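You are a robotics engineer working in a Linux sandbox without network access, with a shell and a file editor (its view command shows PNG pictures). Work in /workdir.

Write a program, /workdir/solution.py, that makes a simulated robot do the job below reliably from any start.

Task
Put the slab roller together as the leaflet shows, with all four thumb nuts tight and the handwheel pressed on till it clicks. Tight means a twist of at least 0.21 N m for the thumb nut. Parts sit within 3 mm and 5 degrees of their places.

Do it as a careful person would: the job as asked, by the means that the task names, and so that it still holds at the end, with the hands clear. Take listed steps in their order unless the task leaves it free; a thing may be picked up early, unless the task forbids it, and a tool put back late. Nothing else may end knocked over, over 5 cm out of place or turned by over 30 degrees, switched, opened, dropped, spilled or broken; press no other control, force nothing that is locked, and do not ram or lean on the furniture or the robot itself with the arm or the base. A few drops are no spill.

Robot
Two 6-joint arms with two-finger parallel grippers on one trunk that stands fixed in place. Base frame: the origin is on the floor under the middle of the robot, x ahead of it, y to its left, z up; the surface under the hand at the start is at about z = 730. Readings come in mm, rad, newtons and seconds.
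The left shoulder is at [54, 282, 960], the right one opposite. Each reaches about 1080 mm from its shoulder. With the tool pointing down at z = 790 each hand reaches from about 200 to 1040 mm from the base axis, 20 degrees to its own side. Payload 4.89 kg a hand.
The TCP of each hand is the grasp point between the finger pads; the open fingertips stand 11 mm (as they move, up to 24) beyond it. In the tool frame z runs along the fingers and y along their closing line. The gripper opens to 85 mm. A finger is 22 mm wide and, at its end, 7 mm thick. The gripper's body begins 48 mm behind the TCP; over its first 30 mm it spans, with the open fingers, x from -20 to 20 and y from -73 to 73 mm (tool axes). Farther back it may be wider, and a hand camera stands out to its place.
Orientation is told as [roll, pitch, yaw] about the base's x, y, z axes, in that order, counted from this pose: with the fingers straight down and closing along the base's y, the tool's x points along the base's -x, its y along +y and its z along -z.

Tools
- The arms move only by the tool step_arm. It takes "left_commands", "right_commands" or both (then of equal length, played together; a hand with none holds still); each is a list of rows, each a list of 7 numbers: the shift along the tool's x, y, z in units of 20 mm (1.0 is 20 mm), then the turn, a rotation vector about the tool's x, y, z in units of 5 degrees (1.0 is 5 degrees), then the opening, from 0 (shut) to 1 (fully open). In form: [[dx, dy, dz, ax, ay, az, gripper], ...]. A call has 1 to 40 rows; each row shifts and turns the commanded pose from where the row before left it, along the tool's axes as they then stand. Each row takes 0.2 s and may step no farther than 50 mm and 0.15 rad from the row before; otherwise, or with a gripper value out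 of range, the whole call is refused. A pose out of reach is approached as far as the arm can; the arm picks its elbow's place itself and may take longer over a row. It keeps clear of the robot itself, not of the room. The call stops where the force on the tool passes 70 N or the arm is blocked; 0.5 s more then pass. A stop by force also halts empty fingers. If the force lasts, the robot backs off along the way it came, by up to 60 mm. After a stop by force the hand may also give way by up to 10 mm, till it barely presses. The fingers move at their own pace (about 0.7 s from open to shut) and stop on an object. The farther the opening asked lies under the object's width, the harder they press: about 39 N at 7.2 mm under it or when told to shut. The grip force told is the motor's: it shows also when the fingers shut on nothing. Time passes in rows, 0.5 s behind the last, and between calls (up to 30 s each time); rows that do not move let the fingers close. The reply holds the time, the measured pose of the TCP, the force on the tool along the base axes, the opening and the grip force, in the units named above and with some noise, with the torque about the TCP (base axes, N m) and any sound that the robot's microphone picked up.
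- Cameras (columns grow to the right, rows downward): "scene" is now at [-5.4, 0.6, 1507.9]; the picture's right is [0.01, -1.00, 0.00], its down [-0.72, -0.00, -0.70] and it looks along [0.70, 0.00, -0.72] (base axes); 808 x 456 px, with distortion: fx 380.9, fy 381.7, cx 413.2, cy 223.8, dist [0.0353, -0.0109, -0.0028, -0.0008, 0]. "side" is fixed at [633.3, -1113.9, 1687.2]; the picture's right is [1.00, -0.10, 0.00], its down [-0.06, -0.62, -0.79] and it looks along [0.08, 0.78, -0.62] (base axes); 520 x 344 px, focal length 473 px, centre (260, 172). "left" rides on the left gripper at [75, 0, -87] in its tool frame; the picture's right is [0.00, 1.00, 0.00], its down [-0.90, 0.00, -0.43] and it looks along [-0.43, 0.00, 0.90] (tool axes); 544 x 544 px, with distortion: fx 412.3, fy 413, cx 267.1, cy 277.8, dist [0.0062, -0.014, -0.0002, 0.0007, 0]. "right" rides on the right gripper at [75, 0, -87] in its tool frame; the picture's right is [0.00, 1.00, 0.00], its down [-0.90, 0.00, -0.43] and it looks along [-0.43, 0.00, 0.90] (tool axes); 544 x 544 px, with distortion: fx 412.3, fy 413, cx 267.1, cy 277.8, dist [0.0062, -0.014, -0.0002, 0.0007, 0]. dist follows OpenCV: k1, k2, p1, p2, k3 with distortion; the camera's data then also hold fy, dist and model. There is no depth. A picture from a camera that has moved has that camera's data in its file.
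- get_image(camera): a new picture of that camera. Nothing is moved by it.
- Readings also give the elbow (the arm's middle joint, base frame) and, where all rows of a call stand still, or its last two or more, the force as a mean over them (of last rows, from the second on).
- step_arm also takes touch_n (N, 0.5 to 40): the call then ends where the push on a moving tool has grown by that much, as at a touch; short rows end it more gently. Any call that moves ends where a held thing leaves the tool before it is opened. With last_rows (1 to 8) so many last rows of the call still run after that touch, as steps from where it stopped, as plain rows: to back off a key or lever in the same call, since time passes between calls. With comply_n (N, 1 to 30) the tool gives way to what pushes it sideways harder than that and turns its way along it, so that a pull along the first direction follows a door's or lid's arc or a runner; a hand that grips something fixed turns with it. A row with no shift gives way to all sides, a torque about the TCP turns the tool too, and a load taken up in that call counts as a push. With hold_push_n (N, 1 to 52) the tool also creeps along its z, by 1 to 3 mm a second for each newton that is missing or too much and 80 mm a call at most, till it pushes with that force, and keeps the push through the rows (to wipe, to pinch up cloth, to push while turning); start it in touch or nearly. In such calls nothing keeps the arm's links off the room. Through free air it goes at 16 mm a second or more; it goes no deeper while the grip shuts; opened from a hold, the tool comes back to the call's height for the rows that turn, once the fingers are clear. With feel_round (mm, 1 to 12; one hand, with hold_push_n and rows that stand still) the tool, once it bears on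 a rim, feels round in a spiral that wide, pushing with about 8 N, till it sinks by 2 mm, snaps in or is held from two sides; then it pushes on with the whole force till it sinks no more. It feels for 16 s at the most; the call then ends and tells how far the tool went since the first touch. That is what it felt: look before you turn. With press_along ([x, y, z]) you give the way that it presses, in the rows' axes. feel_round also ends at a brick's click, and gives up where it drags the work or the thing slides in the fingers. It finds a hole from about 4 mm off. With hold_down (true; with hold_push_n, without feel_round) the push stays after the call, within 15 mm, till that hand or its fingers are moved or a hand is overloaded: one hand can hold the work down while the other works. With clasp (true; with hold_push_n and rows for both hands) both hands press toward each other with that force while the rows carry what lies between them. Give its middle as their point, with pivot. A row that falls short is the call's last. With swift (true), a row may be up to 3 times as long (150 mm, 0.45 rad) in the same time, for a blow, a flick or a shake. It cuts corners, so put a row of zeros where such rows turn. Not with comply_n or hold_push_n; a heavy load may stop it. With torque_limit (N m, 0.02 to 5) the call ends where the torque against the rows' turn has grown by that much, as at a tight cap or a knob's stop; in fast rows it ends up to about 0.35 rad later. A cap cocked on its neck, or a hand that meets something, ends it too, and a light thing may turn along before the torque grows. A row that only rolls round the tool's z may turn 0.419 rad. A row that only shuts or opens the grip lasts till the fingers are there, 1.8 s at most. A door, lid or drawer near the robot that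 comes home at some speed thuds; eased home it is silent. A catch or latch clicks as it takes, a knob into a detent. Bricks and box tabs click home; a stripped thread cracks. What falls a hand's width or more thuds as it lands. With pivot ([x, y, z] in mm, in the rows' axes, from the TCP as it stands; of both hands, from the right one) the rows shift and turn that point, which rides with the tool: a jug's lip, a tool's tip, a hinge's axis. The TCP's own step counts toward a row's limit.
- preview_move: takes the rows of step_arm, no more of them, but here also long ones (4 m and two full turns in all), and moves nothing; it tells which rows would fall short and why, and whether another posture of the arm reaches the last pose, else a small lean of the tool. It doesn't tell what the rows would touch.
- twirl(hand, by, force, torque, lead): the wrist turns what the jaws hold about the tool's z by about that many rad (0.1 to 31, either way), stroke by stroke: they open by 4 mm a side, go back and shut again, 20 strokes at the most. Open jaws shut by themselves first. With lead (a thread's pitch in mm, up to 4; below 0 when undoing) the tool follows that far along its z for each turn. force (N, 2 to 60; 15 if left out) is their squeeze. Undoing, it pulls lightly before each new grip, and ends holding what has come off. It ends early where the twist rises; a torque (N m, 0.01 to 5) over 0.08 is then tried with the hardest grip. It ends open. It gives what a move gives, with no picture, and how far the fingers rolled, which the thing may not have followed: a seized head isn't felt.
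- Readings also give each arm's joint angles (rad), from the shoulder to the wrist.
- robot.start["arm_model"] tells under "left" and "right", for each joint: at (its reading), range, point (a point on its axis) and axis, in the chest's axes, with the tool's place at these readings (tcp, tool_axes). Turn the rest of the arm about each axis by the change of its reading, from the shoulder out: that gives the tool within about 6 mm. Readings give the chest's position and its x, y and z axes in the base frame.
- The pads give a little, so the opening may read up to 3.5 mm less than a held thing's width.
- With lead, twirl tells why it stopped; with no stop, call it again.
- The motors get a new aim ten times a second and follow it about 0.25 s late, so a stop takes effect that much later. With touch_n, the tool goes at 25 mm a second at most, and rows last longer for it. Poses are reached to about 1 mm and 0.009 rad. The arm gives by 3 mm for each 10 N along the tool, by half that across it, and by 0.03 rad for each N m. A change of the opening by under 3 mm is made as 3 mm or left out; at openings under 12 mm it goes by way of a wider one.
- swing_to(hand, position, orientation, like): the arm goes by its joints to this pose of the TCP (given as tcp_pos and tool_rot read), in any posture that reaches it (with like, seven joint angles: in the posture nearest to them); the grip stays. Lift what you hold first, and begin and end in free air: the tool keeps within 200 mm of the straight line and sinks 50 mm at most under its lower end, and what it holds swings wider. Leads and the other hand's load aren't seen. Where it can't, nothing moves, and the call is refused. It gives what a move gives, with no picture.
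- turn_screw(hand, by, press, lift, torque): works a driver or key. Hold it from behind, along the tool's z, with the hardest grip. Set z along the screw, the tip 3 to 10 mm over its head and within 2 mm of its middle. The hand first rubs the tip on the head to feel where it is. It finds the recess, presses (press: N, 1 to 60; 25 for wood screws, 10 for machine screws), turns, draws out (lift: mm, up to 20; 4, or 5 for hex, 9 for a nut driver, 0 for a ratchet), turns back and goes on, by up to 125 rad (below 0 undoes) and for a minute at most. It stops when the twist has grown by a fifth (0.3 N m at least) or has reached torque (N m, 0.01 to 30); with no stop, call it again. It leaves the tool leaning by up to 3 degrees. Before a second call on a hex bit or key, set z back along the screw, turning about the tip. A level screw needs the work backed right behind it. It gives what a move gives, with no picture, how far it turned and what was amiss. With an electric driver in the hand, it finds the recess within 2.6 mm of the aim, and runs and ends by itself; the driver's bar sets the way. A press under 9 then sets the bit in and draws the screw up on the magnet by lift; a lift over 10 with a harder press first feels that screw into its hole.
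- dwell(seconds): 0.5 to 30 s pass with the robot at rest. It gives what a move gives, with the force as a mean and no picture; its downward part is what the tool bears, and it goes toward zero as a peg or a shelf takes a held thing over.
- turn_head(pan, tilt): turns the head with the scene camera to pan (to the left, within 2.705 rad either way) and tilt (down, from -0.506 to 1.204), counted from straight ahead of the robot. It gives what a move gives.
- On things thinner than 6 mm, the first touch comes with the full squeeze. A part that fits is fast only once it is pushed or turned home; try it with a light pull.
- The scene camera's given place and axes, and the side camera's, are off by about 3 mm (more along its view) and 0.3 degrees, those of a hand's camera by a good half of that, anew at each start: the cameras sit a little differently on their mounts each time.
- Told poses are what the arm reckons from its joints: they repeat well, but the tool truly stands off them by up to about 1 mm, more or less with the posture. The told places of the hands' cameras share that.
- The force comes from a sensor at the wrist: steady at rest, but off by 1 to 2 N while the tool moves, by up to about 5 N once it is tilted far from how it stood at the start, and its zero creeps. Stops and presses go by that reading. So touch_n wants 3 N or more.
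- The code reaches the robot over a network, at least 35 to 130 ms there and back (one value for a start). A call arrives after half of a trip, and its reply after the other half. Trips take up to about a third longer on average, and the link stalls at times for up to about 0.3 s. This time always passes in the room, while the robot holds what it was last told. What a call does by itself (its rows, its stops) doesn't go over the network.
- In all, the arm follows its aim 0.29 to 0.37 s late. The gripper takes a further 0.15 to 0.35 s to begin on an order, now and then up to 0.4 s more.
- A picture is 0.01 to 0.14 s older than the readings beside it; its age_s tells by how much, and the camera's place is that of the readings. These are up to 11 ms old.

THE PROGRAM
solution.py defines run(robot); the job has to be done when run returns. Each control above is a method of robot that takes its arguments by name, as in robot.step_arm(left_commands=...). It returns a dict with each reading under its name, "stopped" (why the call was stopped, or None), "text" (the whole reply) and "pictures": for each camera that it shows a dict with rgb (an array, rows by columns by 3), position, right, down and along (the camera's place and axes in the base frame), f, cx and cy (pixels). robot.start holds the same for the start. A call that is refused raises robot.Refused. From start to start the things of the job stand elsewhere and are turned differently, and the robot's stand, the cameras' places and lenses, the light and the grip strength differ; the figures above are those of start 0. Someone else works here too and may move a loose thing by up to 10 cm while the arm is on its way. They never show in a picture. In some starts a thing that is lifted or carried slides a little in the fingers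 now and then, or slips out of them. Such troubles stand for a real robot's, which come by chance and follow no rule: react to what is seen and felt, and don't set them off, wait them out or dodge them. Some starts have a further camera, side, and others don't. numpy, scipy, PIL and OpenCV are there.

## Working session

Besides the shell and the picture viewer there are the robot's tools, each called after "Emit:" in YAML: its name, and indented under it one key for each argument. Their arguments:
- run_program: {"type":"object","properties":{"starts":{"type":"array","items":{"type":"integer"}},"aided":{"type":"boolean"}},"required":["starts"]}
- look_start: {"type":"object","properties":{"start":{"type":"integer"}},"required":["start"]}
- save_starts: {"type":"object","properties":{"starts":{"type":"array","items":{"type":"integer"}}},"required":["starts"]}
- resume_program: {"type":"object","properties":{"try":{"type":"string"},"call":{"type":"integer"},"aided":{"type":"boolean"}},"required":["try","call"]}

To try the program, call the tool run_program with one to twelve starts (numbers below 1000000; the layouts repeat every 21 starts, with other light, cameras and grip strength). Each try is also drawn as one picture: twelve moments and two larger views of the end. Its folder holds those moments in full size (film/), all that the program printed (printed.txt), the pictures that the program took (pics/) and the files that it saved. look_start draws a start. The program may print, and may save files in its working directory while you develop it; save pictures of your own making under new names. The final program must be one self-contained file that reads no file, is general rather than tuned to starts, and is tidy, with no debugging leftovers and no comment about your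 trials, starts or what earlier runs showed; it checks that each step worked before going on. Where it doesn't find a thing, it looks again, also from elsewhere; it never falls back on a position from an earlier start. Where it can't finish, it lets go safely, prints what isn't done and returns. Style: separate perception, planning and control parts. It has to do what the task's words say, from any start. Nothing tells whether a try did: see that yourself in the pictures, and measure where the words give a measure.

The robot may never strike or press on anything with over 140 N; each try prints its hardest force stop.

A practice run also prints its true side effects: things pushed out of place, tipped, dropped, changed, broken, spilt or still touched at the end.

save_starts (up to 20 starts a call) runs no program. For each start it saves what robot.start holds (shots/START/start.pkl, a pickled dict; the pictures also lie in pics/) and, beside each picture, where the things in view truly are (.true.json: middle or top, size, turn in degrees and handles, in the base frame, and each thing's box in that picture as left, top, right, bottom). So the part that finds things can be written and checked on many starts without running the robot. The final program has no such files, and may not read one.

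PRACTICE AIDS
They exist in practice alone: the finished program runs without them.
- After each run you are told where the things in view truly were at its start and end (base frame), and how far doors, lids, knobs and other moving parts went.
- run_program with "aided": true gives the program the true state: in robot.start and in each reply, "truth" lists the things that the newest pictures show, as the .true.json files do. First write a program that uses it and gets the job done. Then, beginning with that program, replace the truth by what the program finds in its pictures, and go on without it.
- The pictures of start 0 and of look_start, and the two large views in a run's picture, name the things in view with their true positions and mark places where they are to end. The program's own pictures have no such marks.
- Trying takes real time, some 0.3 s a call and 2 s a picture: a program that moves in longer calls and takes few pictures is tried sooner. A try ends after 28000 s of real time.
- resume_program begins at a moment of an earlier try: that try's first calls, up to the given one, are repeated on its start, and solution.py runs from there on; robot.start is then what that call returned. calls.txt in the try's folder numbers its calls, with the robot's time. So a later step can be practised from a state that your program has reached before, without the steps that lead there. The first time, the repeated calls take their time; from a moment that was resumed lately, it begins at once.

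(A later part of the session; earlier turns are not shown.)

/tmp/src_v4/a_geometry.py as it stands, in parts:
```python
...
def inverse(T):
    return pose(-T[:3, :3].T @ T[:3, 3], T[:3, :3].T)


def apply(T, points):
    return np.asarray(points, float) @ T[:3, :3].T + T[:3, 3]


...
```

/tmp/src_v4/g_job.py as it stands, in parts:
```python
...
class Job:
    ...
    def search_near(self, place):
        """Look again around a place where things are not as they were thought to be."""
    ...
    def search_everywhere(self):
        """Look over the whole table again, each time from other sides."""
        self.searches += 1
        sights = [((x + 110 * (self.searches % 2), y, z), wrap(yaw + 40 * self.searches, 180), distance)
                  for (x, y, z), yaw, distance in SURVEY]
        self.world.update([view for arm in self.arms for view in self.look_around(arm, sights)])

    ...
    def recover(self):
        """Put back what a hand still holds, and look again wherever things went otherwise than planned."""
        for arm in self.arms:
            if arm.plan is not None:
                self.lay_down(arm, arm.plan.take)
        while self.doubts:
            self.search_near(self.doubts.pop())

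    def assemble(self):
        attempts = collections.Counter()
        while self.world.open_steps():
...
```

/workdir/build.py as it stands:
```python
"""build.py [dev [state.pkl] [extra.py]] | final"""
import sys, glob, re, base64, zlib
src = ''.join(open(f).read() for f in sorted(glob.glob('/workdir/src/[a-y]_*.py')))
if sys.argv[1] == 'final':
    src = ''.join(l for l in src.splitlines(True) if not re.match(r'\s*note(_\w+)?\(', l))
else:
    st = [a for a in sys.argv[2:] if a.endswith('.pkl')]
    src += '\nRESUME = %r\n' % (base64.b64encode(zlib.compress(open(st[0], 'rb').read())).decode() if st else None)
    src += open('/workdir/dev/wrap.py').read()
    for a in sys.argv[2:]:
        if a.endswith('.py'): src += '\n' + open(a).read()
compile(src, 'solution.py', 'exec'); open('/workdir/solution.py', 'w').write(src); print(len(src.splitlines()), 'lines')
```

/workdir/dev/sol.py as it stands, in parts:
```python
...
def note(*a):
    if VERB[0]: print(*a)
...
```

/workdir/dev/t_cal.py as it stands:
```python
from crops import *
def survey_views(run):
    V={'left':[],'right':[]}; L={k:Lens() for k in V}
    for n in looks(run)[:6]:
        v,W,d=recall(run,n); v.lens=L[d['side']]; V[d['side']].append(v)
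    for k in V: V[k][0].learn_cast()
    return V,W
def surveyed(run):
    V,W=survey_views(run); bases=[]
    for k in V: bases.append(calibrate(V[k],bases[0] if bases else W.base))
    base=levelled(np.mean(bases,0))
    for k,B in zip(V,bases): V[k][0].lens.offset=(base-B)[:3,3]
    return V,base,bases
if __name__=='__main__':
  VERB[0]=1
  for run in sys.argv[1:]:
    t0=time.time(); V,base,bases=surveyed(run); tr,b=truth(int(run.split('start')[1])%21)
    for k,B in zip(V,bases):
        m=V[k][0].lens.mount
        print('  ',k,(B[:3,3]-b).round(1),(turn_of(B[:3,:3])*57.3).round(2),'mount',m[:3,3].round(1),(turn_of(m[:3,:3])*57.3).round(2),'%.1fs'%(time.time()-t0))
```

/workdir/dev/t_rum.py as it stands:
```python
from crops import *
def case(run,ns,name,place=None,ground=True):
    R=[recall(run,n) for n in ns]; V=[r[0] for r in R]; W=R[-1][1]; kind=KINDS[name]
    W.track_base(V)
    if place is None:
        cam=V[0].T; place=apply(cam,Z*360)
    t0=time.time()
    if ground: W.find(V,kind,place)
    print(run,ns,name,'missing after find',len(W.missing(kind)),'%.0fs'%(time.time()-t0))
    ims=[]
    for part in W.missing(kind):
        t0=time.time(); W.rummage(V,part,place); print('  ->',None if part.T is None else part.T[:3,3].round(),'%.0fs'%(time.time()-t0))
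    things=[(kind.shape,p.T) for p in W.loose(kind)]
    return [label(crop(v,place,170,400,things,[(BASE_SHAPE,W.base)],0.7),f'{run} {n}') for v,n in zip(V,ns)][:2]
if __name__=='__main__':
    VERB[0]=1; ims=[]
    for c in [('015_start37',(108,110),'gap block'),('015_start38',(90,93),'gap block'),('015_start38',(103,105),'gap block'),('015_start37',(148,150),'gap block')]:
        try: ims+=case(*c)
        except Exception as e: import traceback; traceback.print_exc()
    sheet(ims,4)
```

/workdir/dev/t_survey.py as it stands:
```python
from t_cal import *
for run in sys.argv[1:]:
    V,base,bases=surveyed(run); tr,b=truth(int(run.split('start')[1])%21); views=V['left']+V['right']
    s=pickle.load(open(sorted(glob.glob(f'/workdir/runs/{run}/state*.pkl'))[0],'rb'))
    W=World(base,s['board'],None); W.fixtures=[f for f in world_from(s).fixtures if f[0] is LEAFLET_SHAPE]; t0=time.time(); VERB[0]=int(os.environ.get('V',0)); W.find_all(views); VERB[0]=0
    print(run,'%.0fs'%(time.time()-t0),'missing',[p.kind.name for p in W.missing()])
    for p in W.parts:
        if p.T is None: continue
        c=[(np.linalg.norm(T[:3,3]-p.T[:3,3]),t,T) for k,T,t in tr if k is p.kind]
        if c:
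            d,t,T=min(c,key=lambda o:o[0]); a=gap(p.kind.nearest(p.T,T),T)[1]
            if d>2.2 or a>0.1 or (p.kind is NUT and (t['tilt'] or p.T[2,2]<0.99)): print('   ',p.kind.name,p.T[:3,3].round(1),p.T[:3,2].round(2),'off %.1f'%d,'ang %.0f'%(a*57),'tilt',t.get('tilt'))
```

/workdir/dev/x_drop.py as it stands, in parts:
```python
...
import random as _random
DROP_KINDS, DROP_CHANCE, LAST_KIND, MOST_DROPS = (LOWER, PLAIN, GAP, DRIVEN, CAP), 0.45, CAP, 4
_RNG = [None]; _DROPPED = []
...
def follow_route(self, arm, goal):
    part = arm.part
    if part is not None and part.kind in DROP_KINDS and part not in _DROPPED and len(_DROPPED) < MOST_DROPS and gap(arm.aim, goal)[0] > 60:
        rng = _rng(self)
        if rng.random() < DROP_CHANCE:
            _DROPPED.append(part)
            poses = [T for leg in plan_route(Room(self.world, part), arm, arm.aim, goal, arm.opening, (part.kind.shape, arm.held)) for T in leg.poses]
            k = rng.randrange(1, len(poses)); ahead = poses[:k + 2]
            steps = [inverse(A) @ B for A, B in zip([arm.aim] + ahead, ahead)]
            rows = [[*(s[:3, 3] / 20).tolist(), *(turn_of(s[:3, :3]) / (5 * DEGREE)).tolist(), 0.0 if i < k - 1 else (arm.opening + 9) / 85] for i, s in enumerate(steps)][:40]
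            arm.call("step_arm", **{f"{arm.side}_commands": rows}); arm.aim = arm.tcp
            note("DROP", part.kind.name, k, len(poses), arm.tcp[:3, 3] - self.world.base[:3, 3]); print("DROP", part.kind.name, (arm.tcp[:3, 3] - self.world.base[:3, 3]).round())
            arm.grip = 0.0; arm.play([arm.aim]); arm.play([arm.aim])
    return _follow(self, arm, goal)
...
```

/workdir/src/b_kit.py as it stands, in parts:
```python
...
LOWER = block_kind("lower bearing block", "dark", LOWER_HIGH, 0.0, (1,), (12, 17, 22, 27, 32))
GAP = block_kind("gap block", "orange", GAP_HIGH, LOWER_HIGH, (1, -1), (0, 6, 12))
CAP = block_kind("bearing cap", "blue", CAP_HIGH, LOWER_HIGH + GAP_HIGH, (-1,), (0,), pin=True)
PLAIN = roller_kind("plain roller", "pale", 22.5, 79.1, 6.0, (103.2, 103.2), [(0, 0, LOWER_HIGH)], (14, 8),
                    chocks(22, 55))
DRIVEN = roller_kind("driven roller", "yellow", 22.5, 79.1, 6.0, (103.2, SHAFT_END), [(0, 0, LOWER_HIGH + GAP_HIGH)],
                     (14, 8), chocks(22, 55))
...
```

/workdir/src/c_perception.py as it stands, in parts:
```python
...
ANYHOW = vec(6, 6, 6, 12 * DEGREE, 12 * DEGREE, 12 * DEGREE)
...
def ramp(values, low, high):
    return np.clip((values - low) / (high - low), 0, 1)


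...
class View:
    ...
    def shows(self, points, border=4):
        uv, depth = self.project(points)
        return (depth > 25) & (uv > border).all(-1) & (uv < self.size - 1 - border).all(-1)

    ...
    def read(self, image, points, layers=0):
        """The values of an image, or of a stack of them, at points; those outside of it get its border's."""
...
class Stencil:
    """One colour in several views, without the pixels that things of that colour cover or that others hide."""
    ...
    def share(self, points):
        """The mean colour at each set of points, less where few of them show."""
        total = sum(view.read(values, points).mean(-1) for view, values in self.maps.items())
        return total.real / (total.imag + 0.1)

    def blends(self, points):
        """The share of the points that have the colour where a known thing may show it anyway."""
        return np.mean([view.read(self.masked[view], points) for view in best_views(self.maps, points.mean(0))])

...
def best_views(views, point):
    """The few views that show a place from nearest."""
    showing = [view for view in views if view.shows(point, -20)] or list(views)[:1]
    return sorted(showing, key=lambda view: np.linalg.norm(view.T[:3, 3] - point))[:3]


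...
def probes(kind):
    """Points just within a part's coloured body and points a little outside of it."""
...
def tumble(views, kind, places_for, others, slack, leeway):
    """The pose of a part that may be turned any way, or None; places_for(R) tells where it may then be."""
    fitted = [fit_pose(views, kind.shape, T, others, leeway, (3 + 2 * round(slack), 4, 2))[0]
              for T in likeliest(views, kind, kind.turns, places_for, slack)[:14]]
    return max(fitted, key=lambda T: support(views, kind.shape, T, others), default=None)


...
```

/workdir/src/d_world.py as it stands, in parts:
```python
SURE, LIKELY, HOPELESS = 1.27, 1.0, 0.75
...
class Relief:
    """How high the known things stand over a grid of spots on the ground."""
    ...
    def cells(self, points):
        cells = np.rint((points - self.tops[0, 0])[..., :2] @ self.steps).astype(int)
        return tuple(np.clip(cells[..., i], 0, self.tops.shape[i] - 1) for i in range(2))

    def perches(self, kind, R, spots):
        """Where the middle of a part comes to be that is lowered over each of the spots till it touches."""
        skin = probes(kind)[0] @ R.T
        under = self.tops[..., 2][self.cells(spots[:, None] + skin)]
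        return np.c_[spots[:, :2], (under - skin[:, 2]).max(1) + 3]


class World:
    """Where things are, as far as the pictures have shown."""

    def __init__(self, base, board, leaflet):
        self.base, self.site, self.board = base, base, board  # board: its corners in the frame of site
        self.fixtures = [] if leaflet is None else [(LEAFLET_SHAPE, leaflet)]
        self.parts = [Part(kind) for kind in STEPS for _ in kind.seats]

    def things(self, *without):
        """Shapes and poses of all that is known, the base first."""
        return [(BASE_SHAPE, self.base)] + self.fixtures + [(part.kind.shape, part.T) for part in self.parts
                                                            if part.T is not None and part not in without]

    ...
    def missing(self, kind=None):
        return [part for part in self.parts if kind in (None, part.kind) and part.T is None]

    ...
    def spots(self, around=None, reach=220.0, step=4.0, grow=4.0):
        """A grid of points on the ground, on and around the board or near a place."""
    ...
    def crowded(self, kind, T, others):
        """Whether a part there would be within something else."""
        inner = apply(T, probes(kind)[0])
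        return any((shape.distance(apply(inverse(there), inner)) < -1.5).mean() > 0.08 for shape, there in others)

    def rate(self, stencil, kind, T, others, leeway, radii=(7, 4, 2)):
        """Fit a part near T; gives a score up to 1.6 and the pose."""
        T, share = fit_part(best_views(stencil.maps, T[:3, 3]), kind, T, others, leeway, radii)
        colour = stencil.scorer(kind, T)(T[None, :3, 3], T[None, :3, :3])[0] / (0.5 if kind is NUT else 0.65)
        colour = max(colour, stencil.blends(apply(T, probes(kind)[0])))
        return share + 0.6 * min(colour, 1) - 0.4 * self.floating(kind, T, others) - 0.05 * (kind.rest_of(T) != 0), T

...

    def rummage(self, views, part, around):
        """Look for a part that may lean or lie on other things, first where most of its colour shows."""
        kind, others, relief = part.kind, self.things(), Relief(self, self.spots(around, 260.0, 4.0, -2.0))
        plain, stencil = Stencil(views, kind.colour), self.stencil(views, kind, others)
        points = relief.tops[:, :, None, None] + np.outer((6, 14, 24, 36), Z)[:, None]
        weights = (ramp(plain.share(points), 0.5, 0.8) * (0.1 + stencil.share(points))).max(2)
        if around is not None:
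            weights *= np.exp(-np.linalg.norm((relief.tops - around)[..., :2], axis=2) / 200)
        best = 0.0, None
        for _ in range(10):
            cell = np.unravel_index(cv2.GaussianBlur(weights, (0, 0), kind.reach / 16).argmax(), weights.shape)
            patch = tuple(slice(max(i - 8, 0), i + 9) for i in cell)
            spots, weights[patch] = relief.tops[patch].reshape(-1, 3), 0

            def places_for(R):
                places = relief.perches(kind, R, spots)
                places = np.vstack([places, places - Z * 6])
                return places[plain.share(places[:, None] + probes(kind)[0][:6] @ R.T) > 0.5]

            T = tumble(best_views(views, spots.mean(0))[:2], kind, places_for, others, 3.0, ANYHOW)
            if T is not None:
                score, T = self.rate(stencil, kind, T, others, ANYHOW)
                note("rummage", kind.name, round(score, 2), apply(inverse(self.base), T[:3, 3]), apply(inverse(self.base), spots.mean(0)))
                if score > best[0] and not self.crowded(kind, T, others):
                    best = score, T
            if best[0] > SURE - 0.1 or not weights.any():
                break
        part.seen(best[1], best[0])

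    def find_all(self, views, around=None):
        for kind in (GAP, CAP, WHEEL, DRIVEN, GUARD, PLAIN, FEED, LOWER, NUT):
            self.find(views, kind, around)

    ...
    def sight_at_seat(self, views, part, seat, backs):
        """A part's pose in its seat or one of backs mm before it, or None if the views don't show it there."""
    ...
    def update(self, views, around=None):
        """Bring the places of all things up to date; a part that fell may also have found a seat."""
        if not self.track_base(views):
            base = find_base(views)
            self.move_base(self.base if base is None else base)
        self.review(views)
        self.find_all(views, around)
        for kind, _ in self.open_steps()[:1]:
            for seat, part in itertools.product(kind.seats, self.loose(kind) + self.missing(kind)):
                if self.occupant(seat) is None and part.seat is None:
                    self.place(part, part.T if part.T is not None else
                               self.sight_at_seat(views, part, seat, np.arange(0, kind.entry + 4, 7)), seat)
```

View /tmp/m.png

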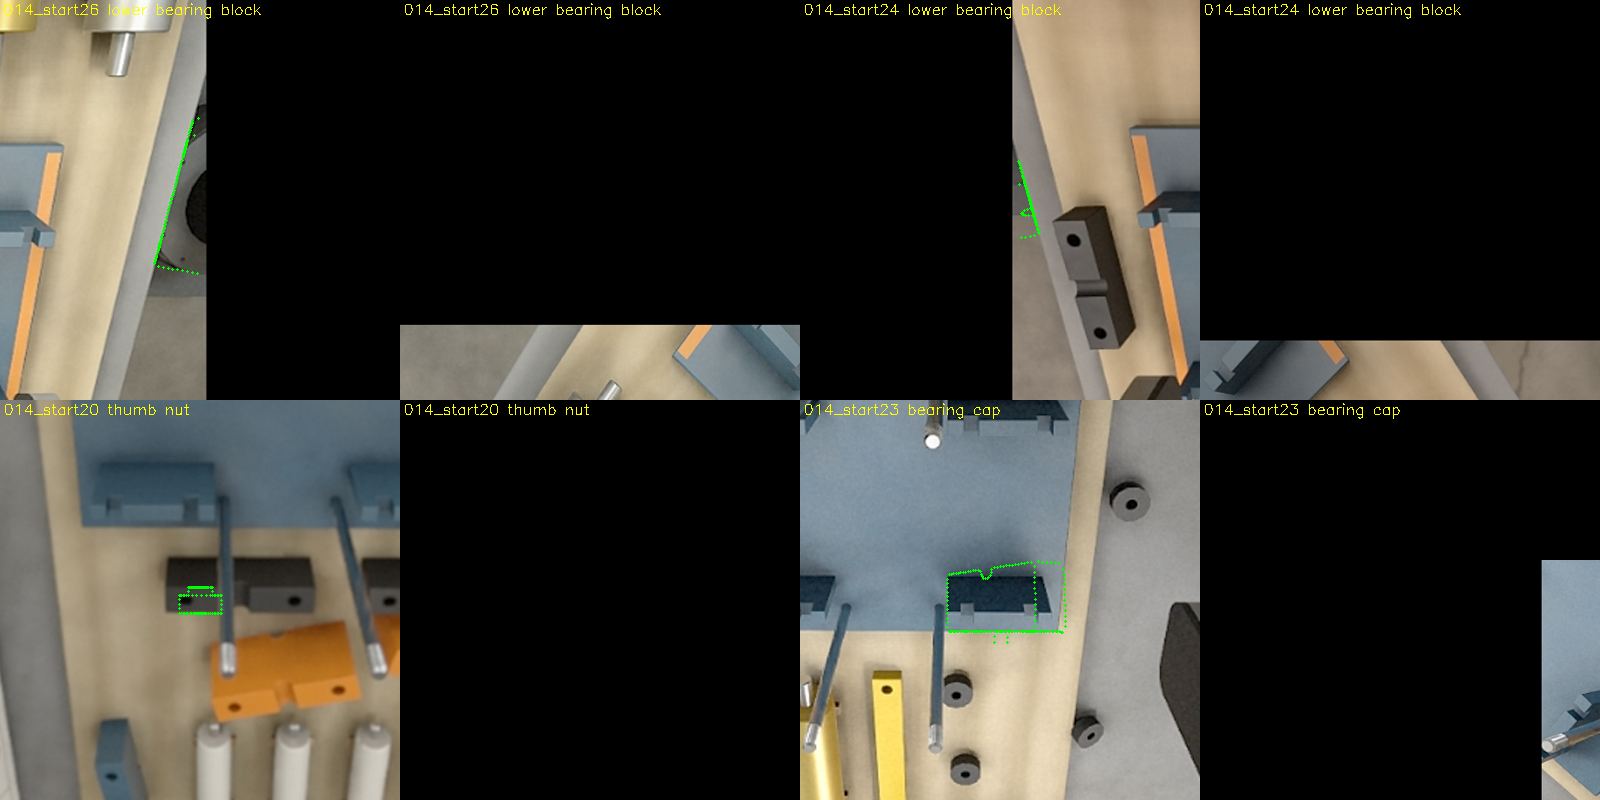

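```bash
cd /workdir && python - <<'E'
p='src/d_world.py'; s=open(p).read()
a=s.index('    def rummage('); b=s.index('    def find_all(')
s=s[:a]+'''    def rummage(self, views, part, around):
        """Look for a part that may lean or lie on other things, first where most of its colour shows."""
        kind, others, relief = part.kind, self.things(), Relief(self, self.spots(around, 260.0, 4.0, -2.0))
        plain, stencil = Stencil(views, kind.colour), self.stencil(views, kind, others)
        points = relief.tops[:, :, None, None] + np.outer((6, 14, 24, 36), Z)[:, None]
        weights = (ramp(plain.share(points), 0.5, 0.8) * (0.1 + stencil.share(points))).max(2)
        weights *= np.any([view.shows(relief.tops, 30) for view in views], 0)
        if around is not None:
            weights *= np.exp(-np.linalg.norm((relief.tops - around)[..., :2], axis=2) / 200)
        best = LIKELY + 0.08, None
        for _ in range(10):
            if best[0] > SURE or not weights.any():
                break
            cell = np.unravel_index(cv2.GaussianBlur(weights, (0, 0), kind.reach / 16).argmax(), weights.shape)
            patch = tuple(slice(max(i - 8, 0), i + 9) for i in cell)
            spots, weights[patch] = relief.tops[patch].reshape(-1, 3), 0
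            T = tumble(best_views(views, spots.mean(0))[:2], kind, relief.perches(kind, spots, plain), others, 3.0, ANYHOW)
            if T is not None:
                score, T = self.rate(stencil, kind, T, others, ANYHOW)
                witnesses = sum(view.shows(apply(T, kind.skin)).mean() > 0.8 for view in views)
                score -= 0.15 * (witnesses < 2)
                note("rummage", kind.name, round(score, 2), witnesses, apply(inverse(self.base), T[:3, 3]), apply(inverse(self.base), spots.mean(0)))
                if witnesses and score > best[0] and not self.crowded(kind, T, others):
                    best = score, T
        part.T, part.sure = best[1], best[0] > SURE

'''+s[b:]
a=s.index('    def perches('); b=s.index('class World:')
s=s[:a]+'''    def perches(self, kind, spots, stencil):
        """A function that tells, for a turn, where a part comes to rest over the spots, if its colour shows there."""
        def places_for(R):
            inner = probes(kind)[0] @ R.T
            heights = (self.tops[..., 2][self.cells(spots[:, None] + inner)] - inner[:, 2]).max(1)
            places = np.vstack([np.c_[spots[:, :2], heights + more] for more in (3, -3)])
            return places[stencil.share(places[:, None] + inner[:6]) > 0.5]

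        return places_for


'''+s[b:]
s=s.replace('''        colour = max(colour, stencil.blends(apply(T, probes(kind)[0])))''','''        colour = max(colour, 0.8 * stencil.blends(apply(T, probes(kind)[0])))''')
s=s.replace('''                               self.sight_at_seat(views, part, seat, np.arange(0, kind.entry + 4, 7)), seat)
''','''                               self.sight_at_seat(views, part, seat, np.arange(0, kind.entry + 4, 7)), seat)
        for part in self.missing():
            if part is self.missing(part.kind)[0]:
                self.rummage(views, part, around)
''')
open(p,'w').write(s)
p='src/g_job.py'; s=open(p).read()
s=s.replace('''            self.search_near(self.doubts.pop())
''','''            self.search_near(self.doubts.pop())
            if self.world.missing():
                self.search_everywhere()
''')
open(p,'w').write(s)
E
cd dev && (OMP_NUM_THREADS=1 timeout 560 python t_rum.py > /tmp/f1.txt 2>&1 & OMP_NUM_THREADS=1 timeout 560 python t_nut1.py > /tmp/f2.txt 2>&1; wait); grep -v "^find\|^base" /tmp/f1.txt; cat /tmp/f2.txt
```

```text
015_start37 (108, 110) gap block missing after find 1 1s
rummage gap block 1.46 2 [-123.96  126.96    7.88] [-106.93  114.01   -7.9 ]
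  -> [584.  90. 763.] 13s
015_start38 (90, 93) gap block missing after find 0 0s
015_start38 (103, 105) gap block missing after find 1 1s
rummage gap block 1.41 2 [16.01 85.03 71.62] [17.27 66.62 34.95]
  -> [675.  -3. 827.] 11s
015_start37 (148, 150) gap block missing after find 2 3s
rummage gap block 1.51 2 [-106.77  209.02   25.  ] [-107.79  185.87  -14.  ]
  -> [602. 172. 780.] 17s
rummage gap block 1.43 2 [-123.9   126.85    7.8 ] [-135.8   153.87   -2.8 ]
  -> [585.  90. 763.] 13s
012_start0 [210] 1.29 [ 928.5 -342.   743.5] [ 1.   -0.02 -0.01] 1.5s
012_start0 [212] 1.42 [ 928.6 -341.1  744.2] [ 1.   -0.01 -0.  ] 1.3s
012_start0 [220] 1.51 [ 929.1 -342.6  744.5] [ 1.   -0.02 -0.01] 1.1s
012_start0 [222] 1.46 [ 928.8 -342.2  743.5] [ 1.   -0.02 -0.01] 1.2s
012_start0 [230] 1.43 [ 929.  -342.4  743.7] [ 1.   -0.02 -0.  ] 1.2s
012_start0 [210, 212] 1.37 [ 929.1 -342.   743. ] [ 1.   -0.02 -0.01] 2.3s
012_start0 [212, 220] 1.44 [ 929.1 -342.1  743.1] [ 1.   -0.02 -0.01] 2.6s
012_start0 [220, 222] 1.49 [ 929.1 -342.2  743. ] [ 1.   -0.02 -0.01] 2.7s
012_start0 [222, 230] 1.45 [ 929.1 -342.3  743.1] [ 1.   -0.02 -0.01] 2.4s
012_start0 [255] 1.26 [922.7  19.1 743.3] [ 0.83 -0.12  0.55] 1.3s
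012_start0 [264] 1.33 [922.8  19.3 741.5] [ 0.83 -0.11  0.54] 1.1s
012_start0 [255, 264] 1.23 [922.1  18.8 742.5] [ 0.85 -0.14  0.51] 2.6s
012_start14 [560] 1.37 [ 776.3 -187.8  743.3] [ 1.    0.01 -0.02] 1.1s
012_start14 [562] 1.23 [ 777.1 -186.9  743.3] [ 1.    0.   -0.01] 1.0s
012_start14 [570] 1.32 [ 777.  -187.5  743.1] [ 1.    0.   -0.01] 1.4s
012_start14 [572] 1.26 [ 775.9 -187.3  743.2] [ 0.99  0.02 -0.12] 1.2s
012_start14 [560, 562] 1.34 [ 777.7 -187.3  741.8] [ 1.    0.   -0.01] 2.2s
012_start14 [562, 570] 1.29 [ 777.4 -187.3  742.3] [ 1.   -0.   -0.01] 2.2s
012_start14 [570, 572] 1.28 [ 777.2 -187.4  742.7] [1. 0. 0.] 2.3s
012_start11 [330] 1.47 [928.6  -6.4 738.1] [0. 0. 1.] 0.1s
012_start11 [342] 1.47 [928.8  -6.7 738.2] [ 0. -0.  1.] 0.2s
012_start11 [330, 342] 1.44 [928.8  -6.5 738. ] [ 0. -0.  1.] 0.3s
```

```bash
cd /workdir/dev && (OMP_NUM_THREADS=1 timeout 570 python t_survey.py 013_start21 013_start31 013_start32 013_start33 013_start35 013_start36 012_start12 > /tmp/f1.txt 2>&1 & OMP_NUM_THREADS=1 timeout 570 python t_survey.py 014_start20 014_start23 014_start24 014_start25 014_start26 014_start27 012_start14 > /tmp/f2.txt 2>&1; wait); cat /tmp/f1.txt /tmp/f2.txt
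```

```text
013_start21 22s missing []
    thumb nut [ 928.9 -342.1  743.3] [ 1.   -0.01 -0.02] off 137.0 ang 91 tilt 0
    thumb nut [919.5  16.4 744.9] [-0.97 -0.02 -0.25] off 5.2 ang 161 tilt 57
013_start31 14s missing []
    thumb nut [825.6   4.8 745.7] [-0.86 -0.17 -0.48] off 4.5 ang 165 tilt 51
    thumb nut [ 844.2 -398.2  738.4] [-0.    0.01 -1.  ] off 128.9 ang 178 tilt 0
013_start32 10s missing []
    thumb nut [ 924.4 -304.2  743.5] [ 0.79 -0.61 -0.03] off 1.0 ang 38 tilt 90
    thumb nut [ 812.9 -243.7  749.2] [0. 0. 1.] off 73.1 ang 0 tilt 0
013_start33 9s missing []
    thumb nut [1004.2 -249.7  739.4] [0. 0. 1.] off 80.5 ang 0 tilt 0
013_start35 20s missing []
    plain roller [ 460.  -246.8  766. ] [0. 0. 1.] off 2.2 ang 0 tilt 90
    thumb nut [ 780.5 -189.4  742.2] [1.   0.   0.01] off 2.2 ang 0 tilt 90
    thumb nut [ 673.7 -301.9  749.4] [-0.  0.  1.] off 104.1 ang 49 tilt 49
    thumb nut [801.3   5.1 737.3] [0. 0. 1.] off 2.4 ang 0 tilt 0
    thumb nut [ 776.6 -276.6  740.6] [0.78 0.06 0.63] off 3.4 ang 4 tilt 49
    feed roller [463.2 385.2 756.8] [-0.    0.01  1.  ] off 2.7 ang 1 tilt 90
    feed roller [525.  385.7 756.5] [0. 0. 1.] off 2.3 ang 0 tilt 90
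    guard bar [ 602.  -255.8  746.7] [ 0. -0.  1.] off 2.5 ang 0 tilt 0
013_start36 12s missing []
    thumb nut [ 829.5 -366.4  742.8] [ 0.88  0.48 -0.03] off 0.7 ang 28 tilt 90
    thumb nut [ 749.5 -360.   749.6] [ 0. -0.  1.] off 80.0 ang 89 tilt 90
012_start12 9s missing []
    thumb nut [1005.2 -249.5  738.7] [ 0. -0.  1.] off 80.4 ang 0 tilt 0
Traceback (most recent call last):
  File "/workdir/dev/t_survey.py", line 3, in <module>
    V,base,bases=surveyed(run); tr,b=truth(int(run.split('start')[1])%21); views=V['left']+V['right']
                                     ~~~~~^^^^^^^^^^^^^^^^^^^^^^^^^^^^^^^
  File "/workdir/dev/sol.py", line 23, in truth
    b=[T for n,T,t in out if n is PLAIN][0][:3,3]+(149,259.7,-8)
      ~~~~~~~~~~~~~~~~~~~~~~~~~~~~~~~~~~^^^
IndexError: list index out of range
```

```bash
cd /workdir/dev && (OMP_NUM_THREADS=1 timeout 570 python t_survey.py 014_start23 014_start24 014_start25 > /tmp/f1.txt 2>&1 & OMP_NUM_THREADS=1 timeout 570 python t_survey.py 014_start26 014_start27 012_start14 > /tmp/f2.txt 2>&1; wait); cat /tmp/f1.txt /tmp/f2.txt; cat wrap.py
```

```text
014_start23 12s missing []
    thumb nut [ 715.9 -356.1  749.3] [-0. -0.  1.] off 91.5 ang 0 tilt 0
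    thumb nut [ 823.2 -319.4  739.9] [ 0.42 -0.06  0.91] off 1.9 ang 4 tilt 25
014_start24 8s missing []
    thumb nut [ 730.  -331.8  750.9] [0. 0. 1.] off 73.1 ang 0 tilt 0
014_start25 9s missing []
    thumb nut [ 732.5 -452.1  749.9] [ 0. -0.  1.] off 51.7 ang 0 tilt 0
014_start26 7s missing []
    thumb nut [ 912.9 -358.   737.4] [ 0. -0.  1.] off 172.5 ang 0 tilt 0
014_start27 8s missing []
    thumb nut [ 884.7 -356.9  749.6] [ 0. -0.  1.] off 60.3 ang 0 tilt 0
012_start14 23s missing []
    thumb nut [ 774.  -275.1  741.8] [0.75 0.07 0.66] off 0.2 ang 4 tilt 49
    thumb nut [ 778.4 -188.6  742.7] [ 1.    0.   -0.01] off 1.0 ang 1 tilt 90
    thumb nut [ 672.2 -301.1  749.7] [0. 0. 1.] off 105.4 ang 49 tilt 49


# ---------------- dev wrapper ----------------
import pickle, base64, time, traceback, zlib
np.set_printoptions(precision=2, suppress=True, linewidth=220)
_LOG = open('log.txt', 'w'); _N = [0]; _T0 = time.time()
def note(*a): print(f'   ', *a, file=_LOG, flush=True)
def note_call(arm, goal, options):
    r = arm.reply; heard = [l for l in r['text'].splitlines() if l.startswith('heard') or 'tool went' in l]
    heard += [] if bool(r.get('heard')) == any(l.startswith('heard') for l in heard) else ['HEARDKEY?']
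    print(f"#{_N[0]} {r['t']:.1f} {arm.side[0]} {arm.tcp[:3,3].round(1)} e{(arm.tcp-goal)[:3,3].round(1)} r{(offset_from(arm.tcp,goal)[3:]*57.3).round(1)} F{arm.force} o{arm.opening}/{arm.grip:.0f}",
          {k: v for k, v in options.items() if k != 'press_along'} or '', (arm.stopped or '')[:150], *heard, file=_LOG, flush=True)
def note_plan(P):
    g = P.grip
    print(f'PLAN {P.part.kind.name} {"seat" if P.seat is not None else "REST"} {P.arm.side} c{P.cost:.1f} g{g.cost:.1f} w{g.width} take {P.take.cost:.1f} l{lean_of(P.take.tool)/DEGREE:.0f} o{P.take.opening-g.width:.0f} put {P.put.cost:.1f} l{lean_of(P.put.tool)/DEGREE:.0f} s{P.put.short} from {P.part.T[:3,3].round()} real {time.time()-_T0:.0f} cpu {time.process_time():.0f}', file=_LOG, flush=True)
_SHAPES = {'base': BASE_SHAPE, 'leaflet': LEAFLET_SHAPE, **{k.name: k.stand for k in STEPS if k.stand is not None}}
_START = {}
def state_of(job):
    w = job.world; names = {id(v): k for k, v in _SHAPES.items()}
    return dict(start=_START, n=_N[0], base=w.base, board=w.board, fixtures=[(names[id(s)], T) for s, T in w.fixtures],
                site=w.site, parts=[{k: v for k, v in vars(p).items() if k != 'kind'} for p in w.parts], scene=vars(job.scene_lens),
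                arms=[dict(lens=vars(a.lens), bias=a.bias, parked=a.parked, grip=a.grip, aim=a.aim) for a in job.arms])
def note_state(job):
    pickle.dump(state_of(job), open(f'state{_N[0]:04d}.pkl', 'wb')); print('STATE', _N[0], file=_LOG, flush=True)
def restore(job, s):
    w = job.world = World(s['base'], s['board'], None); w.fixtures = [(_SHAPES[k], T) for k, T in s['fixtures']]
    w.site = s.get('site', s['base'])
    for p, d in zip(w.parts, s['parts']):
        vars(p).update(d)
        if p.seat is not None: p.seat = min(p.kind.seats, key=lambda q: gap(q, p.seat)[0]); p.fast = d.get('fast', True)
    vars(job.scene_lens).update(s['scene'])
    for a, d in zip(job.arms, s['arms']):
        vars(a.lens).update(d['lens']); a.bias, a.parked, a.grip, a.aim = d['bias'], d['parked'], d['grip'], d['aim']
class _Proxy:
    def __init__(s, robot): s._r = robot; s.start = robot.start; s.Refused = robot.Refused
    def __getattr__(s, name):
        f = getattr(s._r, name)
        def call(**k):
            _N[0] += 1; return f(**k)
        return call
_look = Arm.look
def _saving_look(arm):
    v = _look(arm); print(f'#{_N[0]} look {arm.side} bias {arm.bias}', file=_LOG, flush=True)
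    if _JOB[0].world is not None:
        pickle.dump(dict(side=arm.side, opening=v.opening, told=v.told, state=state_of(_JOB[0]), held=arm.held, part=None if arm.part is None else _JOB[0].world.parts.index(arm.part)), open(f'look{_N[0]:04d}.pkl', 'wb'))
    return v
Arm.look = _saving_look
_JOB = [None]; _init = Job.__init__
def _job_init(self, robot): _init(self, robot); _JOB[0] = self
Job.__init__ = _job_init
_run = run
def run(robot):
    p = _Proxy(robot)
    try:
        if RESUME:
            s = pickle.loads(zlib.decompress(base64.b64decode(RESUME))); p.start = {**s['start'], **{k: v for k, v in robot.start.items() if k not in s['start']}}
            _START.update(s['start']); _N[0] = s['n']
            def resumed(self): restore(self, s)
            Job.survey = resumed
        else:
            _START.update({k: robot.start[k] for k in ('arm_model', 'chest position', 'chest axes')})
        _run(p)
    except Exception:
        traceback.print_exc(); traceback.print_exc(file=_LOG)
    print('calls', _N[0], 'real %.0f cpu %.0f' % (time.time() - _T0, time.process_time()), file=_LOG, flush=True)
```

```bash
cd /workdir && python - <<'E'
p='dev/x_drop.py'; s=open(p).read()
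s=s.replace("DROP_KINDS, DROP_CHANCE, LAST_KIND, MOST_DROPS = (LOWER, PLAIN, GAP, DRIVEN, CAP), 0.45, CAP, 4","DROP_KINDS, LAST_KIND, MOST_DROPS = {LOWER: 0.45, GAP: 0.3, CAP: 0.85}, CAP, 4")
s=s.replace("rng.random() < DROP_CHANCE","rng.random() < DROP_KINDS[part.kind]")
s=s.replace("k = rng.randrange(1, len(poses))","k = max(rng.randrange(1, len(poses)), rng.randrange(1, len(poses)))")
open(p,'w').write(s)
E
python build.py dev dev/x_drop.py; cp -r src /tmp/src_v5
```

```text
2312 lines
```

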